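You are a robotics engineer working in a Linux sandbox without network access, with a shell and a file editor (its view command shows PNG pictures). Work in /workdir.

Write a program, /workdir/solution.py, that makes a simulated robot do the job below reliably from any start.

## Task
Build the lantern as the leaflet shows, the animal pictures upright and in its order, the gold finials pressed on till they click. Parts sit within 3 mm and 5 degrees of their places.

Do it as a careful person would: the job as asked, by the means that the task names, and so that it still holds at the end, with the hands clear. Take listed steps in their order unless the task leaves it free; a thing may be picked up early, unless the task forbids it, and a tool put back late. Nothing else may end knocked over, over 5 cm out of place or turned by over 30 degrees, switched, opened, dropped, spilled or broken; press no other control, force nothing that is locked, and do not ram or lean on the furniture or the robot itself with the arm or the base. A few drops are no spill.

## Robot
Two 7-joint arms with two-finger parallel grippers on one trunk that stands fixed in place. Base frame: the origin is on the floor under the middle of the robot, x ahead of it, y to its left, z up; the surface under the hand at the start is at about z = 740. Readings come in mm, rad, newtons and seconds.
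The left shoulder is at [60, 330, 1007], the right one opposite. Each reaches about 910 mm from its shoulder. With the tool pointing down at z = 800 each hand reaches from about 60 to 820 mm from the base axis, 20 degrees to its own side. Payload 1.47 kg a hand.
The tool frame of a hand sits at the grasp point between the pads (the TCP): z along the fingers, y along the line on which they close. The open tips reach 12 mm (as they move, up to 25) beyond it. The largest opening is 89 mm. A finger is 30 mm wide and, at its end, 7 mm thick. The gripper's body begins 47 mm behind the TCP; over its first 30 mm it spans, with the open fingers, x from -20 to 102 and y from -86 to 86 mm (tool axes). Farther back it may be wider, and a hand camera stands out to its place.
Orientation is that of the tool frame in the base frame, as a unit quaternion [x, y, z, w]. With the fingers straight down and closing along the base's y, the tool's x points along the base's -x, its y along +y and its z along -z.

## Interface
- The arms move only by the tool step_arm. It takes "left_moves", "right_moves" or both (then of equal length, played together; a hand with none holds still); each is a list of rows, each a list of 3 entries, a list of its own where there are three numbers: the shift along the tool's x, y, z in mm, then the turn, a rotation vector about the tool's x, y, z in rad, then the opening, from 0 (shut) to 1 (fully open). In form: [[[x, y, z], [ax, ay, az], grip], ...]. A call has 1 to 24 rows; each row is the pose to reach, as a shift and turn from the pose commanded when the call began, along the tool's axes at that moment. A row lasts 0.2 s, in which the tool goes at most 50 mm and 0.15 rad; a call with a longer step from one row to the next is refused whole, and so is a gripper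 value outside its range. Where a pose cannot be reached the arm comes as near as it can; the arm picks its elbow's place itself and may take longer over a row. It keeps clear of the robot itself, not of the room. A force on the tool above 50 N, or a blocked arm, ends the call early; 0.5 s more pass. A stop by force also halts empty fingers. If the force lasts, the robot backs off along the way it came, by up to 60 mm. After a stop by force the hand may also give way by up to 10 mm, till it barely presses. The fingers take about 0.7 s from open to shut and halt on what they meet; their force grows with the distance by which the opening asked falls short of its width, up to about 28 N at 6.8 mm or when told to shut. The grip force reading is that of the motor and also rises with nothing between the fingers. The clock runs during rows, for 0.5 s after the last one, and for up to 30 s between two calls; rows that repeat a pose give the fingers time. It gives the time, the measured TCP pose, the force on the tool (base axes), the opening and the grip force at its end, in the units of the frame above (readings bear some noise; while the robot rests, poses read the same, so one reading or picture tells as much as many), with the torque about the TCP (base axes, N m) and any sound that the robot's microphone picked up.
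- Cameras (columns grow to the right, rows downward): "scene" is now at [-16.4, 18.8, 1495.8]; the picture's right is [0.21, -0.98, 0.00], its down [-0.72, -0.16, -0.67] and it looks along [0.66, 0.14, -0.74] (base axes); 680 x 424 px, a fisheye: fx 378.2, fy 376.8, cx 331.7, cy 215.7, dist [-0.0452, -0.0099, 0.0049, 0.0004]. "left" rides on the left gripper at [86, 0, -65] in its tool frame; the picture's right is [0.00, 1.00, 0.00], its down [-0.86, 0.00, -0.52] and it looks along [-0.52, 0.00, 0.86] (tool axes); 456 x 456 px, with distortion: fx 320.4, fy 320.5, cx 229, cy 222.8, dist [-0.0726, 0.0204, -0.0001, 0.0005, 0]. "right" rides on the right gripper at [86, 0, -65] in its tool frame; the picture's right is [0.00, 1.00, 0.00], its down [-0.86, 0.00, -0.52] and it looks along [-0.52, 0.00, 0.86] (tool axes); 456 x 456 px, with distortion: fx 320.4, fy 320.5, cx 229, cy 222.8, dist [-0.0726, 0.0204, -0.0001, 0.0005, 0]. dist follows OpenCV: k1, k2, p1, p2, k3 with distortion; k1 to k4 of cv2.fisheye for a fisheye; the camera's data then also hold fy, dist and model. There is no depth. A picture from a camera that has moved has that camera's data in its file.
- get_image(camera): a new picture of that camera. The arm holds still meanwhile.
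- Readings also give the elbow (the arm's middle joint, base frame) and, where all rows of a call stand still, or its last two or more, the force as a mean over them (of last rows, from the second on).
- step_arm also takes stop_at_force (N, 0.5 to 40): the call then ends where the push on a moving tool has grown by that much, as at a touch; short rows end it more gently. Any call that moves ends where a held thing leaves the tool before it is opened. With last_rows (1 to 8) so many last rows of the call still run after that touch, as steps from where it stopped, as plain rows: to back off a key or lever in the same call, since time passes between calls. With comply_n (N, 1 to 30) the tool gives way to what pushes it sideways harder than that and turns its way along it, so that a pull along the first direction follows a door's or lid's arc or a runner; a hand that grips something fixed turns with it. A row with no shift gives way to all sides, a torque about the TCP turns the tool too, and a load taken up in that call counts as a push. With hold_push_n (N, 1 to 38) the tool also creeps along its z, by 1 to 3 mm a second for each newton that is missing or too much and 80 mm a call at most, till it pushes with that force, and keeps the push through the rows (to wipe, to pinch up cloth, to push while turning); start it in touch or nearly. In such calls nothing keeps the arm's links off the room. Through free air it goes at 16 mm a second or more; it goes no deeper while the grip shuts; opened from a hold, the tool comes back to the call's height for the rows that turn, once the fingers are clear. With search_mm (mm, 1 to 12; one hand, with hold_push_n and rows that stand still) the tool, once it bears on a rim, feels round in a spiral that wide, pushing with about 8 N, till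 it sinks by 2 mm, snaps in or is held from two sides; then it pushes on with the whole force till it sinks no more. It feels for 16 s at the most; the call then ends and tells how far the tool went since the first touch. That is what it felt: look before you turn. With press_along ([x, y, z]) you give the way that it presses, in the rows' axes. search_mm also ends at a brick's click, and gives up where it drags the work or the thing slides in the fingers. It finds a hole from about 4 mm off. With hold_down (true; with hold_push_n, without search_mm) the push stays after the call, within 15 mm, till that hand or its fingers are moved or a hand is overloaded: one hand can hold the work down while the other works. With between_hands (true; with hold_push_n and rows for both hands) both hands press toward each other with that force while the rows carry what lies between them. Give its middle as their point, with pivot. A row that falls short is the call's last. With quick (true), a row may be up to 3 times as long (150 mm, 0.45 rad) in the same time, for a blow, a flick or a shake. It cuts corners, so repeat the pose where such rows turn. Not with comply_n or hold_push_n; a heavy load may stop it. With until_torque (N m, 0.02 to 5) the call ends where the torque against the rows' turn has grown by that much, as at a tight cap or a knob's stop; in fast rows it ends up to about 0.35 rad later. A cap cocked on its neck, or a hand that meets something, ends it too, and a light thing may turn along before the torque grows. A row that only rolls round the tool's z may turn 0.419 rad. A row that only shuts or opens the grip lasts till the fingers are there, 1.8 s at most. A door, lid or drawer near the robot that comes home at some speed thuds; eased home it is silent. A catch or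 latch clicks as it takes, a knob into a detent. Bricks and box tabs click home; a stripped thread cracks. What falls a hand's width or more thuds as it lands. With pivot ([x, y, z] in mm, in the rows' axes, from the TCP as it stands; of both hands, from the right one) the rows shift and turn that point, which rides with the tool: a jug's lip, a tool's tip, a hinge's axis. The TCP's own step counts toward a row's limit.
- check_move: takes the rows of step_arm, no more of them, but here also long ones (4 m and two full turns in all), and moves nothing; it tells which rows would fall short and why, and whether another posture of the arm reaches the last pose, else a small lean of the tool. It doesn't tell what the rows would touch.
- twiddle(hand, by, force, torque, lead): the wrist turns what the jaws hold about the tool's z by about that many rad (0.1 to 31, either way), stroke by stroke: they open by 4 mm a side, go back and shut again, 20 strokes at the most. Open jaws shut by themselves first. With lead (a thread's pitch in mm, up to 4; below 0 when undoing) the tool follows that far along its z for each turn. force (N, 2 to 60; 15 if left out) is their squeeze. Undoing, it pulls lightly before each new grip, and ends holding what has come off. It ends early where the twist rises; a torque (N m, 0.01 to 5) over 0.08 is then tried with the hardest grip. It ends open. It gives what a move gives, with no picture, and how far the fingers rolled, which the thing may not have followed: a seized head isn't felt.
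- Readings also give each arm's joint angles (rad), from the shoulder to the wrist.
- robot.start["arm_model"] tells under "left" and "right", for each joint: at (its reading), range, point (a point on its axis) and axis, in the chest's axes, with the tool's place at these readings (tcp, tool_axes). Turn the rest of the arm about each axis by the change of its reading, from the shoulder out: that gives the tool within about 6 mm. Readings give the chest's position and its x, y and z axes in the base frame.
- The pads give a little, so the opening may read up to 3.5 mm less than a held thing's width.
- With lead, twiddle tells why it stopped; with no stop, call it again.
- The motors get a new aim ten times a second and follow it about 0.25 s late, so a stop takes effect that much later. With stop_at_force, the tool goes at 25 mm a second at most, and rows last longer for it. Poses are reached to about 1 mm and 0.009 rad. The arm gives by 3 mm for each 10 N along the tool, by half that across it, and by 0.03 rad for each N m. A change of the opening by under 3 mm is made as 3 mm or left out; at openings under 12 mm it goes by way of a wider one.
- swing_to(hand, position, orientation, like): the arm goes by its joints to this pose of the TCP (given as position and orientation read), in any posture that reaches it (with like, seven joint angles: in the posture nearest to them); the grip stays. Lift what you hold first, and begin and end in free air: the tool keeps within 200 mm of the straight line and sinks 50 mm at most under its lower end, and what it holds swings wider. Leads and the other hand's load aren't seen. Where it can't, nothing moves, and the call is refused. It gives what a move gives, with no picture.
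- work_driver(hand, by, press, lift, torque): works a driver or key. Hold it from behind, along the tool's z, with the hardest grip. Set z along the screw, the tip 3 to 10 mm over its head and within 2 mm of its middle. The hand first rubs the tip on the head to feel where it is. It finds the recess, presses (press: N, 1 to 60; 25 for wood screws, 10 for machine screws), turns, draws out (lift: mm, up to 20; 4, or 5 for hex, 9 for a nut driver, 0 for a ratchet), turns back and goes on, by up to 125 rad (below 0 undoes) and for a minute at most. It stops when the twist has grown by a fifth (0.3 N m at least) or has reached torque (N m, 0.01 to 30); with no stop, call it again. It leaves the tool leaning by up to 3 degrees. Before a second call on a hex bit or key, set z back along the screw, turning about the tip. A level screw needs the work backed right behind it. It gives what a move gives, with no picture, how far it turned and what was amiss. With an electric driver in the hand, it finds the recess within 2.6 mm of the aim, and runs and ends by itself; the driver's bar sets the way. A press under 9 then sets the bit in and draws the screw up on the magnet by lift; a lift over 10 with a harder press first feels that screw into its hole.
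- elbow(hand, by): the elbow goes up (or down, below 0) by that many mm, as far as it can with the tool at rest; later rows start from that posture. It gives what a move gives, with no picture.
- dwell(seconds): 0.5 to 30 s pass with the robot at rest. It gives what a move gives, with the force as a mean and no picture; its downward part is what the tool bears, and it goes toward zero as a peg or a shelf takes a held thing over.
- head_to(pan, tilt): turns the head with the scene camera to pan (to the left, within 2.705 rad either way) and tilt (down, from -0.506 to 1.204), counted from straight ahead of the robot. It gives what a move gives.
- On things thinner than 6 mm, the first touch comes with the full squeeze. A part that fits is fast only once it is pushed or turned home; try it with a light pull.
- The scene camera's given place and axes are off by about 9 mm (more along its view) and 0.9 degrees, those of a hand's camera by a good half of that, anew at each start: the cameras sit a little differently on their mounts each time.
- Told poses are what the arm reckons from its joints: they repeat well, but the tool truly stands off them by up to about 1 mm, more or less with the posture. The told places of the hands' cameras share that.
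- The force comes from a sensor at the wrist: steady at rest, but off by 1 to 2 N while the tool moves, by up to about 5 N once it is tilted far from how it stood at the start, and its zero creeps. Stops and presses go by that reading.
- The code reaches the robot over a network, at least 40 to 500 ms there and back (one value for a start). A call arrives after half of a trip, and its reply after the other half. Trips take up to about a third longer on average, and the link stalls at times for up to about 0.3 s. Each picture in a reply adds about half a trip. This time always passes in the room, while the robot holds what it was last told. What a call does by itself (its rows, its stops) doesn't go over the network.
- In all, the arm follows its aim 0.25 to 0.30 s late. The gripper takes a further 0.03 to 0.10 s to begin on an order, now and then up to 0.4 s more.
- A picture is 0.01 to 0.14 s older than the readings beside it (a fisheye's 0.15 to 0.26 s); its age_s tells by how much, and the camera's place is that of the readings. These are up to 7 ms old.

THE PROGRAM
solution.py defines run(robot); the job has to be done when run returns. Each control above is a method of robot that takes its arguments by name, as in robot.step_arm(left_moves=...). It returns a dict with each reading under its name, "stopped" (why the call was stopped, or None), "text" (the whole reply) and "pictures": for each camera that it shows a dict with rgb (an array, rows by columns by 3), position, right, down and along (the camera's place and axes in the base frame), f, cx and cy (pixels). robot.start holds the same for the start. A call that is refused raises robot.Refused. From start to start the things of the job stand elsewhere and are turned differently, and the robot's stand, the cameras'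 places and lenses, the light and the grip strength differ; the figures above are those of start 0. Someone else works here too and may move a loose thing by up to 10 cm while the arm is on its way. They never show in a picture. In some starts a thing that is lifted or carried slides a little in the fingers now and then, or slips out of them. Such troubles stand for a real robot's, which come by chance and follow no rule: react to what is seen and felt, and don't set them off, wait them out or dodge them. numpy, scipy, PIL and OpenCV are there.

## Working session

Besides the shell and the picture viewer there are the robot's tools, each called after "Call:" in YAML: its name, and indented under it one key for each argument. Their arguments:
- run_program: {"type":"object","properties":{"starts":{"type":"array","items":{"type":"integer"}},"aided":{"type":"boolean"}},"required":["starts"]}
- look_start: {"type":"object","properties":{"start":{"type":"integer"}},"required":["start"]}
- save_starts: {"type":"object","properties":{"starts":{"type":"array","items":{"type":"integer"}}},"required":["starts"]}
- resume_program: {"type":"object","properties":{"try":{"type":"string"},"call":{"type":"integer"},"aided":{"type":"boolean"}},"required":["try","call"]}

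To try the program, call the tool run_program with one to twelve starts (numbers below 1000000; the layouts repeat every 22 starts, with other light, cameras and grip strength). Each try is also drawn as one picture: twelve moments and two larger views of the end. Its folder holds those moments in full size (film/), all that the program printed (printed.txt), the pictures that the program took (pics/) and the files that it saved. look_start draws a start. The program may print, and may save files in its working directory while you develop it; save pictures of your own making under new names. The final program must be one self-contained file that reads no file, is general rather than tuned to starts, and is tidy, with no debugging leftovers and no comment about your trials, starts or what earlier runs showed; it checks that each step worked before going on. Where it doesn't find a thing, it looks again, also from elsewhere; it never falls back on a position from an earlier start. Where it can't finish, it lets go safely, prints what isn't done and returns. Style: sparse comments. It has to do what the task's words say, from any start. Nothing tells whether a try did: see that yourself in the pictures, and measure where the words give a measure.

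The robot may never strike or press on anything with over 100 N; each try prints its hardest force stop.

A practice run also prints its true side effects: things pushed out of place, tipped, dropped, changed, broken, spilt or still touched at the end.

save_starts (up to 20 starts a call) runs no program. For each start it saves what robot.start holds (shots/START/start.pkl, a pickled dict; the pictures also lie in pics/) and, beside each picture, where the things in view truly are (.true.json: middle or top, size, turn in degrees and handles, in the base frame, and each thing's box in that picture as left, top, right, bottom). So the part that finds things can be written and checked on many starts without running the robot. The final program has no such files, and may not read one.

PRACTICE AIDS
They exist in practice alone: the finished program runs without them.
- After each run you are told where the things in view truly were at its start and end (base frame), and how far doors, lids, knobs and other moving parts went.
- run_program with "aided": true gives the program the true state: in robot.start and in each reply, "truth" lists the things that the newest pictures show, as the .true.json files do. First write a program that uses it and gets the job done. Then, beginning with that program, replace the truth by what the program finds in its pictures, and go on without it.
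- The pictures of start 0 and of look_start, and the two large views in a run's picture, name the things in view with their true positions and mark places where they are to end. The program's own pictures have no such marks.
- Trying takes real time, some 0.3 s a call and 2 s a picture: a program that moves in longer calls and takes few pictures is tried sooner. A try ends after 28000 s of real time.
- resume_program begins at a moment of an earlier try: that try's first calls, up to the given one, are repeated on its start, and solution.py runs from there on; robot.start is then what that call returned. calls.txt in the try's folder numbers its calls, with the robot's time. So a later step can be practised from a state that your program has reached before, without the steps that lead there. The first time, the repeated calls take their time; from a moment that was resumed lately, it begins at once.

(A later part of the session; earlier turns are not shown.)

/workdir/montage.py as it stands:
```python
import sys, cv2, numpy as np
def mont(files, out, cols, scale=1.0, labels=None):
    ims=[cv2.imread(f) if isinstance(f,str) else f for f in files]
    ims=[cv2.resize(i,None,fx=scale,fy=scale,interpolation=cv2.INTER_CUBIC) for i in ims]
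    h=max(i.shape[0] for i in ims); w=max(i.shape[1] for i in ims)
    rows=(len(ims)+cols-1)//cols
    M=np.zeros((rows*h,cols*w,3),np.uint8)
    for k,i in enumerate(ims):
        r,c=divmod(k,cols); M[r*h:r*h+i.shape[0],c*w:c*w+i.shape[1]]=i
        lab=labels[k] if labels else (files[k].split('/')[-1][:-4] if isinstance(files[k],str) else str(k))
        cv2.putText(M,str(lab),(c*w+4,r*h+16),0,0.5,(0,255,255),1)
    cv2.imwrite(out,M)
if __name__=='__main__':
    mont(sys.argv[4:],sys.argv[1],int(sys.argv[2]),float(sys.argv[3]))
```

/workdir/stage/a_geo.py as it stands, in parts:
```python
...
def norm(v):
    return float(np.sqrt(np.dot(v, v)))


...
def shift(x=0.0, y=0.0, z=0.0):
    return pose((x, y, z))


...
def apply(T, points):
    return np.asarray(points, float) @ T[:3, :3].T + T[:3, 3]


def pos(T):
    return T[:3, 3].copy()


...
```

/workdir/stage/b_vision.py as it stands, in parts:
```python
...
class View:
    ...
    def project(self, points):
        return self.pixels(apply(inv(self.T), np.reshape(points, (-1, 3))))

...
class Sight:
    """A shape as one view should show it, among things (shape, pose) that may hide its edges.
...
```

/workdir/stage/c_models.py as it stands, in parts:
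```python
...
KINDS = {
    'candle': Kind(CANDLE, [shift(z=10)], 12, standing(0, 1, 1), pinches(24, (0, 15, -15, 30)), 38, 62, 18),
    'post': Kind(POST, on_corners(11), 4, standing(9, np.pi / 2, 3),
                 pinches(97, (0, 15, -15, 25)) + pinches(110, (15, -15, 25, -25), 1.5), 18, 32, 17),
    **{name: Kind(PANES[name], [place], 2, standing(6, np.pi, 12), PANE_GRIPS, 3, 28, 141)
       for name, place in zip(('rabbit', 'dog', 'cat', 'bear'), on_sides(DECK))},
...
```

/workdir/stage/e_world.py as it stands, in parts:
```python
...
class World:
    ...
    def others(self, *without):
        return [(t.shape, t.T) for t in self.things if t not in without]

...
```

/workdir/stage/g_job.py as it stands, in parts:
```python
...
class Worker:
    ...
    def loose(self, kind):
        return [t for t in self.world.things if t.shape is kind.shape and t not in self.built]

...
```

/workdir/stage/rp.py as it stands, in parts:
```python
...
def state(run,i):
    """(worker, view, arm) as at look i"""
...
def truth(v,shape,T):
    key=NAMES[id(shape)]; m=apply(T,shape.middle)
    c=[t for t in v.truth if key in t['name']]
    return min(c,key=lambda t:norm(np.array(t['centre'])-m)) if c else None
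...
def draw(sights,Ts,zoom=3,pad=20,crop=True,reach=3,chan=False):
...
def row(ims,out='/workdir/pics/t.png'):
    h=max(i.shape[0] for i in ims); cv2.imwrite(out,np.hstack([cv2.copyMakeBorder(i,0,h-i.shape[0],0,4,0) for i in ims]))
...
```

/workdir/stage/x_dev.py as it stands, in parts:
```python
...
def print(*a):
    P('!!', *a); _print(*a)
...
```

```bash
cd /workdir && cat > lg.sh <<'EOF'
#!/bin/bash
# ./lg.sh RUN [from-pattern] [width]: log without calls
grep -v "^   [0-9]" runs/$1*/log.txt | sed -n "/${2:-table}/,\$p" | awk '/^ look/{l=$2; next} {sub(/^ /,""); print (l?"#"l" ":"") $0; l=""}' | sed -e 's/  */ /g; s/\[ /[/g; s/ \]/]/g; s/-0\. /0 /g; s/-0\.]/0]/g; s/ swell / sw /' | cut -c1-${3:-150}
EOF
./lg.sh 023_start0 "PLAN candle" | grep -v "inspect\|LANT" | head -64
```

```text
PLAN candle [666. 199.] -> [540. 200.] ['l0:0.0', 'l0:0.2'] 0s call 66 real 142
#18 FIT locate candle 0.91 132 moved [-1.4 0.8 0.1] deg [0. 0. -1.2] sw 0.58 ERR [-1.4 0.5 -13.9]
#19 HELD candle 0.59 102 moved [0.9 -0.4 1.4] deg [-0.1 0. 0] ERR [0.3 0.1 -12.2] was ERR [-0.6 0.5 -13.6]
LOWER candle from 22 short 1.1 off [-0.2 0]
PLAN post [707. 292.] -> [592. 253.] ['l0:0.0', 'l0:0.0'] 1s call 90 real 196
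#21 FIT locate post 0.93 143 moved [0.3 -0.2 0] deg [0. 0. 0] sw -0.44 ERR [-0.1 -0.6 0]
#22 HELD post 0.49 186 moved [0.9 -0.1 0.8] deg [0. 0 0.] ERR [0.7 0.4 0.7] was ERR [-0.2 0.5 0]
LOWER post from 21 short 0.9 off [1. -0.1]
PLAN post [702. 341.] -> [593. 148.] ['l0:0.0', 'l0:0.0'] 1s call 110 real 233
#24 FIT locate post 0.93 143 moved [0.2 -0.3 0] deg [0. 0. -0.2] sw -0.49 ERR [0.3 0.1 0]
#25 HELD post 0.53 194 moved [0.9 -0.1 0.8] deg [0. 0. 0] ERR [0.4 0.2 0.9] was ERR [-0.5 0.3 0.1]
LOWER post from 21 short 1.0 off [0.3 -0.7]
PLAN post [698. 391.] -> [488. 253.] ['l0:0.0', 'l0:0.0'] 0s call 132 real 267
#27 FIT locate post 0.93 142 moved [0 -0.2 0] deg [0. 0. -0.4] sw -0.47 ERR [-0.4 0.1 0]
#28 HELD post 0.65 244 moved [0.1 0.2 0.5] deg [-0.1 0 0.] ERR [0.2 0.5 0.3] was ERR [0.1 0.3 -0.2]
LOWER post from 21 short -0.1 off [-0.3 0.4]
PLAN post [693. 441.] -> [488. 148.] ['l0:0.0', 'l0:0.0'] 0s call 154 real 305
#30 FIT locate post 0.88 148 moved [-0.1 -0.6 0] deg [0. 0. -1.3] sw -0.31 ERR [0. -0.5 0]
#31 HELD post 0.45 172 moved [0.8 -0.1 0.8] deg [-0.1 -0.1 0] ERR [-0.1 -0.5 0.5] was ERR [-1. -0.3 -0.3]
LOWER post from 21 short 0.9 off [1. -0.4]
PLAN rabbit [621. 685.] -> [488. 200.] ['l0:0.0', 'l0:0.0'] 0s call 176 real 346
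#33 FIT locate rabbit 0.80 185 moved [3.8 2. 0] deg [-2.4 0 -0.6] sw 0.08 ERR [0 1.9 0]
#34 HELD rabbit 0.59 164 moved [0.2 -1.8 0.5] deg [0.3 0. -0.1] ERR [0.6 -0.1 0.7] was ERR [0.4 1.7 0.1]
LOWER rabbit from 145 short 0.3 off [0 0.]
PLAN dog [646. 567.] -> [540. 148.] ['l0:0.0', 'l0:0.0'] 0s call 201 real 412
#36 FIT locate dog 0.74 160 moved [5.4 1.3 -0.1] deg [2.7 0 0.1] sw -0.05 ERR [0.3 0.8 -0.1]
#37 HELD dog 0.82 212 moved [0.8 0.2 0.5] deg [0.2 0. 0.3] ERR [0.4 0.8 0.5] was ERR [-0.5 0.5 0]
LOWER dog from 145 short 0.2 off [0.9 -0.6]
PLAN cat [606. -45.] -> [592. 200.] ['l0:0.0', 'l0:0.0'] 0s call 225 real 466
#39 FIT locate cat 0.66 113 moved [-1.6 -0.1 0] deg [-2.1 0. -0.5] sw -0.00 ERR [-0.9 0.2 0]
#40 HELD cat 0.53 138 moved [0.3 1.1 -0.5] deg [-0.4 0. 0.2] ERR [1.1 1.6 -1.1] was ERR [0.8 0.6 -0.6]
LOWER cat from 145 short 0.2 off [-0.2 0.5]
PLAN bear [598. -165.] -> [540. 252.] ['l4:1.4', 'l4:0.0'] 0s call 248 real 538
#42 FIT locate bear 1.00 193 moved [1. 0.7 0] deg [0.2 0 -0.6] sw -0.02 ERR [0.6 1. 0]
#43 HELD bear 0.76 134 moved [0.7 -0.3 1.3] deg [0.3 0. 0] ERR [0.4 -0.2 1.5] was ERR [-0.4 0.1 0.3]
LOWER bear from 145 short 1.3 off [-0.1 0.3]
PLAN rail [475. -93.] -> [488. 200.] ['l0:0.0', 'l0:0.0'] 0s call 273 real 609
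#45 FIT locate rail 0.61 121 moved [-5.4 -0.1 0.] deg [0. 0. -0.8] sw -0.06 ERR [-5.7 0.1 0.]
#46 HELD rail 0.40 84 moved [0.3 -0.3 -1.2] deg [0.9 0. -0.2] ERR [0.4 -6.1 -0.9] was ERR [0.1 -5.8 0.3]
LOWER rail from 49 short 42.9 off [1.2 -0.2]
#47 HELD rail 0.29 30 moved [0. 0. 0.] deg [0.1 0. -0.1] ERR [-0.1 -6.2 -1.8] was ERR [-0.1 -6.2 -1.8]
LOWER rail from 47 short 43.4 off [0.1 0.1]
#48 HELD rail 0.30 32 moved [0. 0. 0.] deg [0. 0 -0.1] ERR [0.1 -5.6 -1.2] was ERR [0.1 -5.6 -1.2]
LOWER rail from 47 short 42.3 off [0.9 -0.3]
#49 HELD rail 0.37 45 moved [0.1 0.7 -11.2] deg [0. 0 -0.1] ERR [0.1 -4.9 -12.6] was ERR [0 -5.6 -1.3]
LOWER rail from 35 short 30.0 off [0.8 0.6]
#50 HELD rail 0.33 38 moved [0.1 -0.3 1.] deg [0. 0. 0.] ERR [1.1 -5.5 -12.7] was ERR [1.1 -5.3 -13.7]
LOWER rail from 35 short 30.0 off [1. -1.]
#51 HELD rail 0.31 32 moved [0.1 -0.6 -0.2] deg [0 0 -0.1] ERR [0.5 -5.9 -12.6] was ERR [0.4 -5.3 -12.4]
LOWER rail from 34 short 29.0 off [1.5 -1.1]
#52 HELD rail 0.31 27 moved [-0.1 0.4 -0.5] deg [-0.1 0 0.1] ERR [1.2 -5.1 -13.1] was ERR [1.3 -5.6 -12.6]
LOWER rail from 33 short 5.5 off [1.7 0.2]
PLAN rail [493. -8.] -> [540. 148.] ['l0:0.0', 'l0:0.0'] 0s call 328 real 710
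#54 FIT locate rail 0.67 148 moved [-5.3 0.9 0.] deg [0. 0. 0.] sw -0.04 ERR [-5.1 1.1 0.]
#55 HELD rail 0.43 131 moved [0.8 -0.2 -3.8] deg [-0.1 0 -0.1] ERR [6.7 0 -3.5] was ERR [5.9 0.2 0.3]
LOWER rail from 49 short 40.9 off [0.5 -0.8]
#56 HELD rail 0.59 134 moved [1. 0. -0.3] deg [-0.2 0. 0.2] ERR [7.4 0.3 -4.2] was ERR [6.4 0.2 -3.9]
LOWER rail from 45 short 40.5 off [0.8 -0.6]
#57 HELD rail 0.70 148 moved [0.5 0. -0.3] deg [-0.3 0. 0.] ERR [7.6 0.2 -4.7] was ERR [7.1 0.2 -4.4]
LOWER rail from 44 short 40.1 off [0.5 0.1]
#58 HELD rail 0.58 134 moved [0. 0 -0.1] deg [0 0. 0] ERR [8. 0.2 -4.8] was ERR [7.9 0.2 -4.7]
LOWER rail from 44 short 39.4 off [0.9 -1.3]
#59 HELD rail 0.60 141 moved [1. 0.1 -0.8] deg [-0.2 0. 0.1] ERR [8.9 0.3 -5.9] was ERR [7.9 0.2 -5.2]
LOWER rail from 43 short 38.7 off [1. -0.7]
```

```bash
cd /workdir/stage && cat > t2.py <<'EOF'
from rp import *
ims=[]
for run,i,name in (('023_start0',45,'rail'),('023_start0',54,'rail'),('023_start0',33,'rabbit'),('023_start0',18,'candle')):
    w,v,a=state(run,i); k=KINDS[name]
    p=min(w.loose(k),key=lambda t:norm(t.middle-pos(a.at)))
    t=truth(v,p.shape,p.T); T=shift(*((t['centre']-p.middle)*(1,1,0)))@p.T
    for chan in (0,1): ims.append(draw([Sight(v,p.shape,w.world.others(p),True)],[T],zoom=3,pad=12,chan=chan))
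row(ims)
EOF
python3 t2.py; cd ..; ./lg.sh 023_start101 "PLAN candle" | grep "locate\|!!\|PLAN" | cut -c1-110 | awk '{printf "%s%s",$0,(/PLAN/?" ":"\n")}' | sed 's/call.*real//; s/FIT locate//' | head -20;  ./lg.sh 023_start103 "PLAN rail" | grep -v "inspect\|LANT" | head -64
```

```text
PLAN candle [727. 204.] -> [541. 199.] ['l0:0.0', 'l0:0.2'] 0s  155 #18  candle 0.96 142 moved [-2.1 0.8 0.1] deg [0. 0. 0.3] sw 0.49 ERR [-1.4 -1.3 -13.9]
PLAN post [679. 282.] -> [592. 251.] ['l0:0.0', 'l0:0.0'] 1s  216 #21  post 0.95 148 moved [-0.8 -0.4 0] deg [0. 0. -0.5] sw -0.34 ERR [-0.7 -1.9 0]
PLAN post [695. 329.] -> [592. 146.] ['l0:0.0', 'l0:0.0'] 1s  254 #24  post 0.96 149 moved [-0.5 -0.6 0] deg [0. 0. -0.7] sw -0.40 ERR [0.2 -1.6 0]
PLAN post [710. 376.] -> [488. 251.] ['l0:0.0', 'l0:0.0'] 0s  296 #27  post 0.88 140 moved [-1.1 -1. 0] deg [0. 0. -0.5] sw -0.37 ERR [-0.7 -2.5 0]
PLAN post [726. 424.] -> [489. 147.] ['l0:0.0', 'l0:0.0'] 0s  344 #30  post 0.88 158 moved [-1.1 -0.9 0] deg [0. 0. -1.2] sw -0.31 ERR [-0.1 -1.9 0]
PLAN rabbit [633. 663.] -> [488. 199.] ['l0:0.0', 'l0:0.0'] 0s  391 #33  rabbit 0.69 159 moved [3.8 1.4 0] deg [-1.4 0. 0.7] sw -0.04 ERR [1.1 -0.3 0]
PLAN dog [587. 553.] -> [540. 146.] ['l0:0.0', 'l0:0.0'] 0s  458 #36  dog 1.00 224 moved [2. 0.1 -0.1] deg [-2.9 0 0.1] sw 0.00 ERR [0.8 -1.5 -0.1]
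PLAN cat [662. -50.] -> [592. 198.] ['l4:1.1', 'l4:0.0'] 1s  533 #39  cat 0.78 152 moved [1.1 -0.5 -0.1] deg [-2.6 0. 0.4] sw -0.04 ERR [0.2 -0.9 -0.1]
PLAN bear [662. -170.] -> [541. 251.] ['r9:2.4', 'r9:0.0', 'l2:0.5', 'l2:0.8'] 1s  608 #42  bear 0.79 164 moved [0.6 -0.3 -0.1] deg [-3.3 0 0.9] sw -0.12 ERR [0 -0.4 -0.1]
#44  bear 0.67 120 moved [0 -2.5 1.2] deg [0.8 0.2 1.] sw -0.25 ERR [0.3 -1.2 0.5]
PLAN rail [590. 11.] -> [488. 199.] ['l0:0.0', 'l0:0.0'] 1s  734 #47  rail 1.00 199 moved [-0.3 -0.4 -0.1] deg [0. 0. 0.3] sw -0.49 ERR [-1. -2. -0.1]
PLAN rail [420. -106.] -> [539. 146.] ['l0:0.0', 'l0:0.0'] 1s  774 #50  rail 0.93 179 moved [-0.6 -2.1 -0.1] deg [0. 0. 0.2] sw -0.40 ERR [-1. -1.1 -0.1]
PLAN rail [482. -7.] -> [592. 198.] ['l0:0.0', 'l0:0.0'] 1s  856 #55  rail 0.53 96 moved [-5.6 -2.7 0.] deg [0. 0. 0.4] sw 0.03 ERR [-6.1 -3.4 0.]
!! rail: it does not go in
!! not finished: it does not go in
PLAN rail [524. -124.] -> [539. 100.] ['l0:0.0', 'l0:0.0'] 1s call 280 real 625
#47 FIT locate rail 0.70 148 moved [-3.6 -6.2 0] deg [0. 0. 0.5] sw -0.11 ERR [-2.6 -5. 0]
#48 HELD rail 0.47 72 moved [-0.2 0.2 -13.5] deg [-0.6 0. 0.2] ERR [-0.8 -5.6 -13.3] was ERR [-0.6 -5.8 0.2]
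LOWER rail from 49 short 30.9 off [0.8 0.1]
#49 HELD rail 0.42 58 moved [0.2 -0.3 -0.7] deg [0 0 0] ERR [0. -5.9 -14.6] was ERR [-0.2 -5.6 -13.9]
LOWER rail from 34 short 29.6 off [0.5 0.3]
#50 HELD rail 0.47 56 moved [0.1 0.2 0.3] deg [0. 0. 0.1] ERR [0.4 -6. -14.4] was ERR [0.3 -6.2 -14.7]
LOWER rail from 34 short 8.4 off [0.5 -0.2]
PLAN rail [427. 50.] -> [590. 48.] ['l0:0.0', 'l0:0.0'] 1s call 318 real 689
#52 FIT locate rail 1.00 189 moved [-1. -0.1 0] deg [0. 0. 0] sw -0.48 ERR [-0.3 -0.2 0]
#53 HELD rail 0.76 155 moved [0.8 0.1 -1.] deg [-0.8 0 0.1] ERR [1.5 -0.2 -0.9] was ERR [0.7 -0.3 0.1]
LOWER rail from 49 short -1.3 off [0.6 -0.8]
PLAN rail [585. -212.] -> [590. 152.] ['r1:0.6', 'r1:0.0'] 0s call 340 real 734
#55 FIT locate rail 0.71 168 moved [-0.1 -0.7 0] deg [0. 0. -0.4] sw -0.20 ERR [0.6 -2. 0]
#56 HELD rail 0.81 204 moved [0.8 0.1 0.] deg [-0.2 0 0.1] ERR [-1.3 0.7 0.2] was ERR [-2.2 0.6 0.2]
LOWER rail from 49 short 23.2 off [0.6 0]
#57 HELD rail 0.89 140 moved [-0.3 0. -0.6] deg [0. 0. 0] ERR [-1.5 0.6 0.1] was ERR [-1.2 0.6 0.7]
LOWER rail from 27 short 22.5 off [1. 0.9]
#58 HELD rail 0.84 122 moved [-0.4 0. -0.2] deg [0. 0 0] ERR [-1.9 0.1 -0.2] was ERR [-1.6 0.1 0.]
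LOWER rail from 26 short 22.1 off [0.9 1.1]
#59 HELD rail 0.88 141 moved [0 0 -0.3] deg [0.1 0. 0.] ERR [-2.4 0.1 -0.6] was ERR [-2.4 0.1 -0.3]
LOWER rail from 26 short 22.0 off [1.2 1.2]
#60 HELD rail 0.88 114 moved [-0.1 -0.1 0] deg [0. 0 0.] ERR [-1.7 0.6 -0.5] was ERR [-1.6 0.6 -0.5]
LOWER rail from 26 short 21.3 off [1.3 0.9]
#61 HELD rail 0.85 109 moved [-0.1 0. 0] deg [0. 0 0] ERR [-1.5 0.6 -1.2] was ERR [-1.4 0.6 -1.2]
LOWER rail from 25 short 21.6 off [0.9 0.2]
#62 HELD rail 0.86 114 moved [0 0 0] deg [0. 0. -0.1] ERR [-1.4 0.1 -0.6] was ERR [-1.3 0.2 -0.5]
LOWER rail from 26 short -1.2 off [0.2 0.3]
PLAN rail [789. -173.] -> [643. 100.] ['r2:5.5', 'r2:0.0'] 0s call 401 real 859
#64 FIT locate rail 0.58 65 moved [0.1 -1. 0] deg [0. 0. -1.7] sw -0.17 ERR [2.4 -0.4 0]
!! rail: the fingers met something on their way down
PLAN rail [789. -174.] -> [643. 100.] ['r2:5.4', 'r2:0.0'] 0s call 410 real 871
#65 FIT locate rail 0.73 106 moved [-1.3 -0.4 0] deg [0. 0. 1.8] sw -0.27 ERR [1.1 -0.8 -0.1]
!! rail: the fingers met something on their way down
PLAN rail [788. -175.] -> [643. 100.] ['r2:5.9', 'r2:0.0'] 0s call 416 real 879
#66 FIT locate rail 0.68 104 moved [0.2 0 0] deg [0. 0. 0.1] sw -0.25 ERR [1.3 -0.8 -0.1]
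#67 HELD rail 0.64 146 moved [0.1 0 0.9] deg [0 0. -0.1] ERR [0. -1.2 -0.2] was ERR [-0.1 -1.1 -1.1]
LOWER rail from 49 short -0.9 off [0 0]
PLAN frame [469. 275.] -> [590. 100.] ['r0:1.8', 'r0:0.0'] 0s call 434 real 912
#69 FIT locate frame 0.54 187 moved [0.8 1.5 0.] deg [0. 0. 0.6] sw 0.07 ERR [1. 1. 0.]
#70 HELD frame 0.46 175 moved [0. 0.3 0.9] deg [0.2 -0.1 0.1] ERR [0.4 -0.6 0.6] was ERR [0.4 -1. -0.3]
LOWER frame from 26 short 22.3 off [-0.5 1.3]
#71 HELD frame 0.46 155 moved [0.1 0 -0.1] deg [0. -0.1 0.1] ERR [1. 0 0.9] was ERR [0.9 0 1.]
LOWER frame from 26 short 0.5 off [1.2 0.5]
PLAN finial [579. 260.] -> [539. 48.] ['r2:7.6', 'r2:2.2'] 14s call 464 real 978
#73 FIT locate finial 0.70 45 moved [0.4 0.1 0] deg [-0.4 0. 0] sw -0.14 ERR [0.6 0.2 0]
!! finial: no free way for the right arm
!! not finished: no free way for the right arm
END real 1003 calls 474
```

View /workdir/pics/t.png

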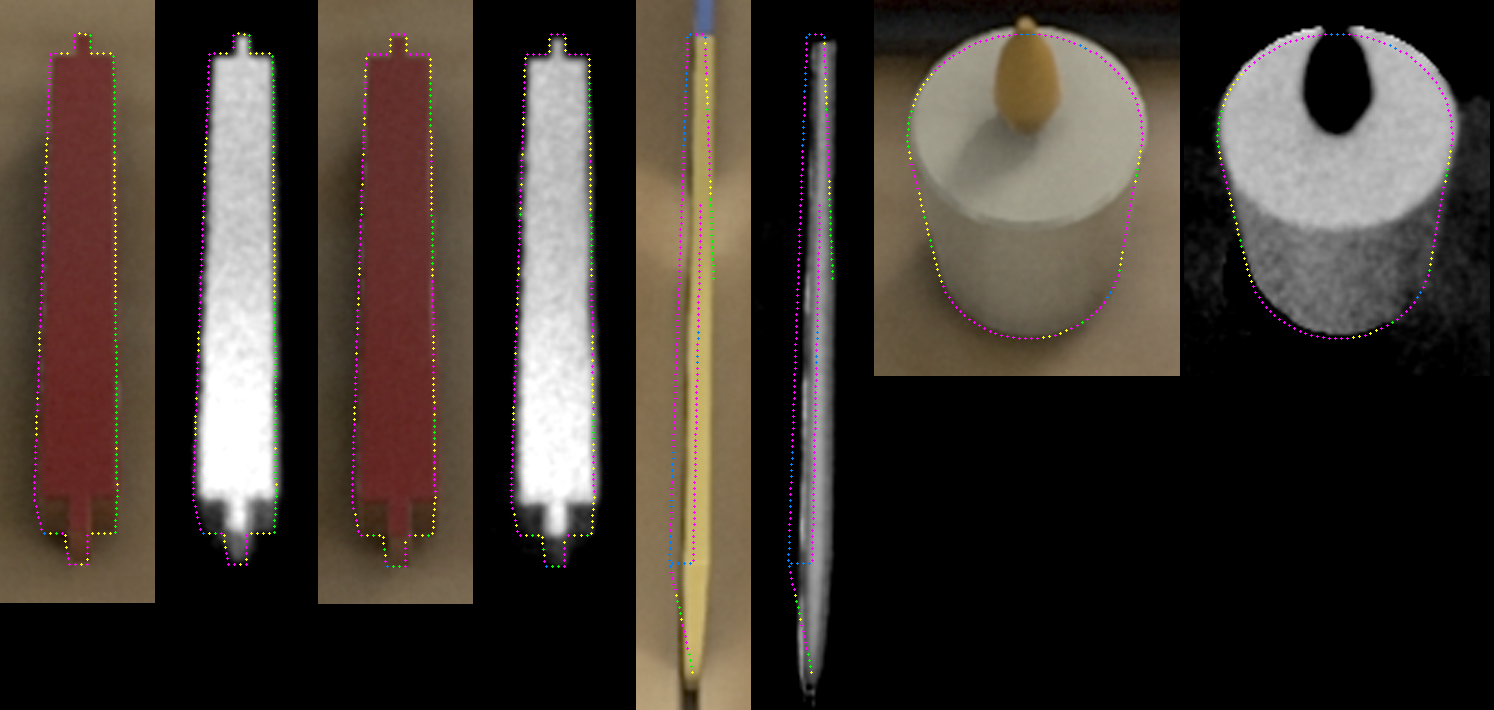

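```bash
cd /workdir/stage && cat > t2.py <<'EOF'
from rp import *
ims=[]
for run,i in (('023_start0',22),('023_start0',28),('023_start101',22),('023_start101',28),('023_start103',22),('023_start103',28)):
    w,v,a=state(run,i); p=a.part
    if p is None: print('none',run,i); continue
    im=draw([Sight(v,p.shape,w.world.others(p),True)],[p.T],zoom=8,crop=False)
    u,vv=(455-v.project(apply(p.T,(0,0,0)))[0]).astype(int)*8
    ims.append(im[vv-200:vv+260,u-150:u+150])
row(ims)
EOF
python3 t2.py; cd ..; grep -A32 "^ look 56 " runs/023_start103/log.txt | cut -c1-130
```

```text
 look 56 right call 356
 HELD rail 0.81 204 moved [0.8 0.1 0. ] deg [-0.2 -0.   0.1] ERR [-1.3  0.7  0.2] was ERR [-2.2  0.6  0.2]
 LANTERN 0.77 294 [1.3 0.7 0.4] 0.05 deg swell 0.42 -> [591.2 100.3] 0.00
   357 step_ r 3  t612 [586.  152.4 945. ] F [ 0.  -0.6 -0.3] g 12.0  
   358 step_ r 23 5 t616 [586.6 152.3 919.2] F [-0.5 -0.4  0.4] g 12.0 STOP 
 LOWER rail from 49 short 23.2 off [ 0.6 -0. ]
 look 57 right call 360
 HELD rail 0.89 140 moved [-0.3  0.  -0.6] deg [ 0.  0. -0.] ERR [-1.5  0.6  0.1] was ERR [-1.2  0.6  0.7]
   361 step_ r 1  t618 [585.5 152.2 922.7] F [-0.1  0.2 -0.5] g 12.0  
   362 step_ r 1  t619 [587.  153.  923.2] F [-0.4 -0.1 -0.4] g 12.0  
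   363 step_ r 2  t620 [588.1 152.  923.2] F [-0.2 -0.1 -0.3] g 12.0  
   364 step_ r 2  t621 [588.1 152.  923.2] F [-0.5 -0.2 -0.3] g 12.0  
   365 step_ r 14 5 t623 [588.3 153.1 919. ] F [-0.4 -0.4  0.8] g 12.0 STOP 
 LOWER rail from 27 short 22.5 off [1.  0.9]
 look 58 right call 367
 HELD rail 0.84 122 moved [-0.4  0.  -0.2] deg [ 0. -0. -0.] ERR [-1.9  0.1 -0.2] was ERR [-1.6  0.1  0. ]
   368 step_ r 1  t625 [586.9 151.1 922.9] F [-0.7 -0.2 -0.4] g 12.0  
   369 step_ r 1  t626 [585.7 151.6 923.6] F [-0.3 -0.1 -0.3] g 12.0  
   370 step_ r 2  t627 [585.6 152.8 923.4] F [-0.4 -0.3 -0.6] g 12.0  
   371 step_ r 2  t628 [585.6 152.8 923.5] F [-0.5 -0.4 -0.6] g 12.0  
   372 step_ r 14 5 t630 [586.3 153.2 918.9] F [-0.3 -0.1  0.5] g 12.0 STOP 
 LOWER rail from 26 short 22.1 off [0.9 1.1]
 look 59 right call 374
 HELD rail 0.88 141 moved [-0.  -0.  -0.3] deg [0.1 0.  0. ] ERR [-2.4  0.1 -0.6] was ERR [-2.4  0.1 -0.3]
   375 step_ r 1  t633 [584.5 150.8 922.6] F [-0.3 -0.2 -0.5] g 12.0  
   376 step_ r 1  t634 [586.7 153.6 922.9] F [-0.2 -0.5 -0.4] g 12.0  
   377 step_ r 14 8 t636 [587.9 154.5 919.1] F [-0.5 -0.2  0.7] g 12.0 STOP 
 LOWER rail from 26 short 22.0 off [1.2 1.2]
 look 60 right call 379
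 HELD rail 0.88 114 moved [-0.1 -0.1 -0. ] deg [ 0. -0.  0.] ERR [-1.7  0.6 -0.5] was ERR [-1.6  0.6 -0.5]
   380 step_ r 1  t638 [586.1 152.3 923. ] F [-0.1 -0.1 -0.6] g 12.0  
   381 step_ r 1  t639 [587.3 151.  922.8] F [-0.1 -0.1 -0.3] g 12.0  
   382 step_ r 14 8 t641 [587.8 151.6 918.4] F [-0.3 -0.3  0.7] g 12.0 STOP 
```

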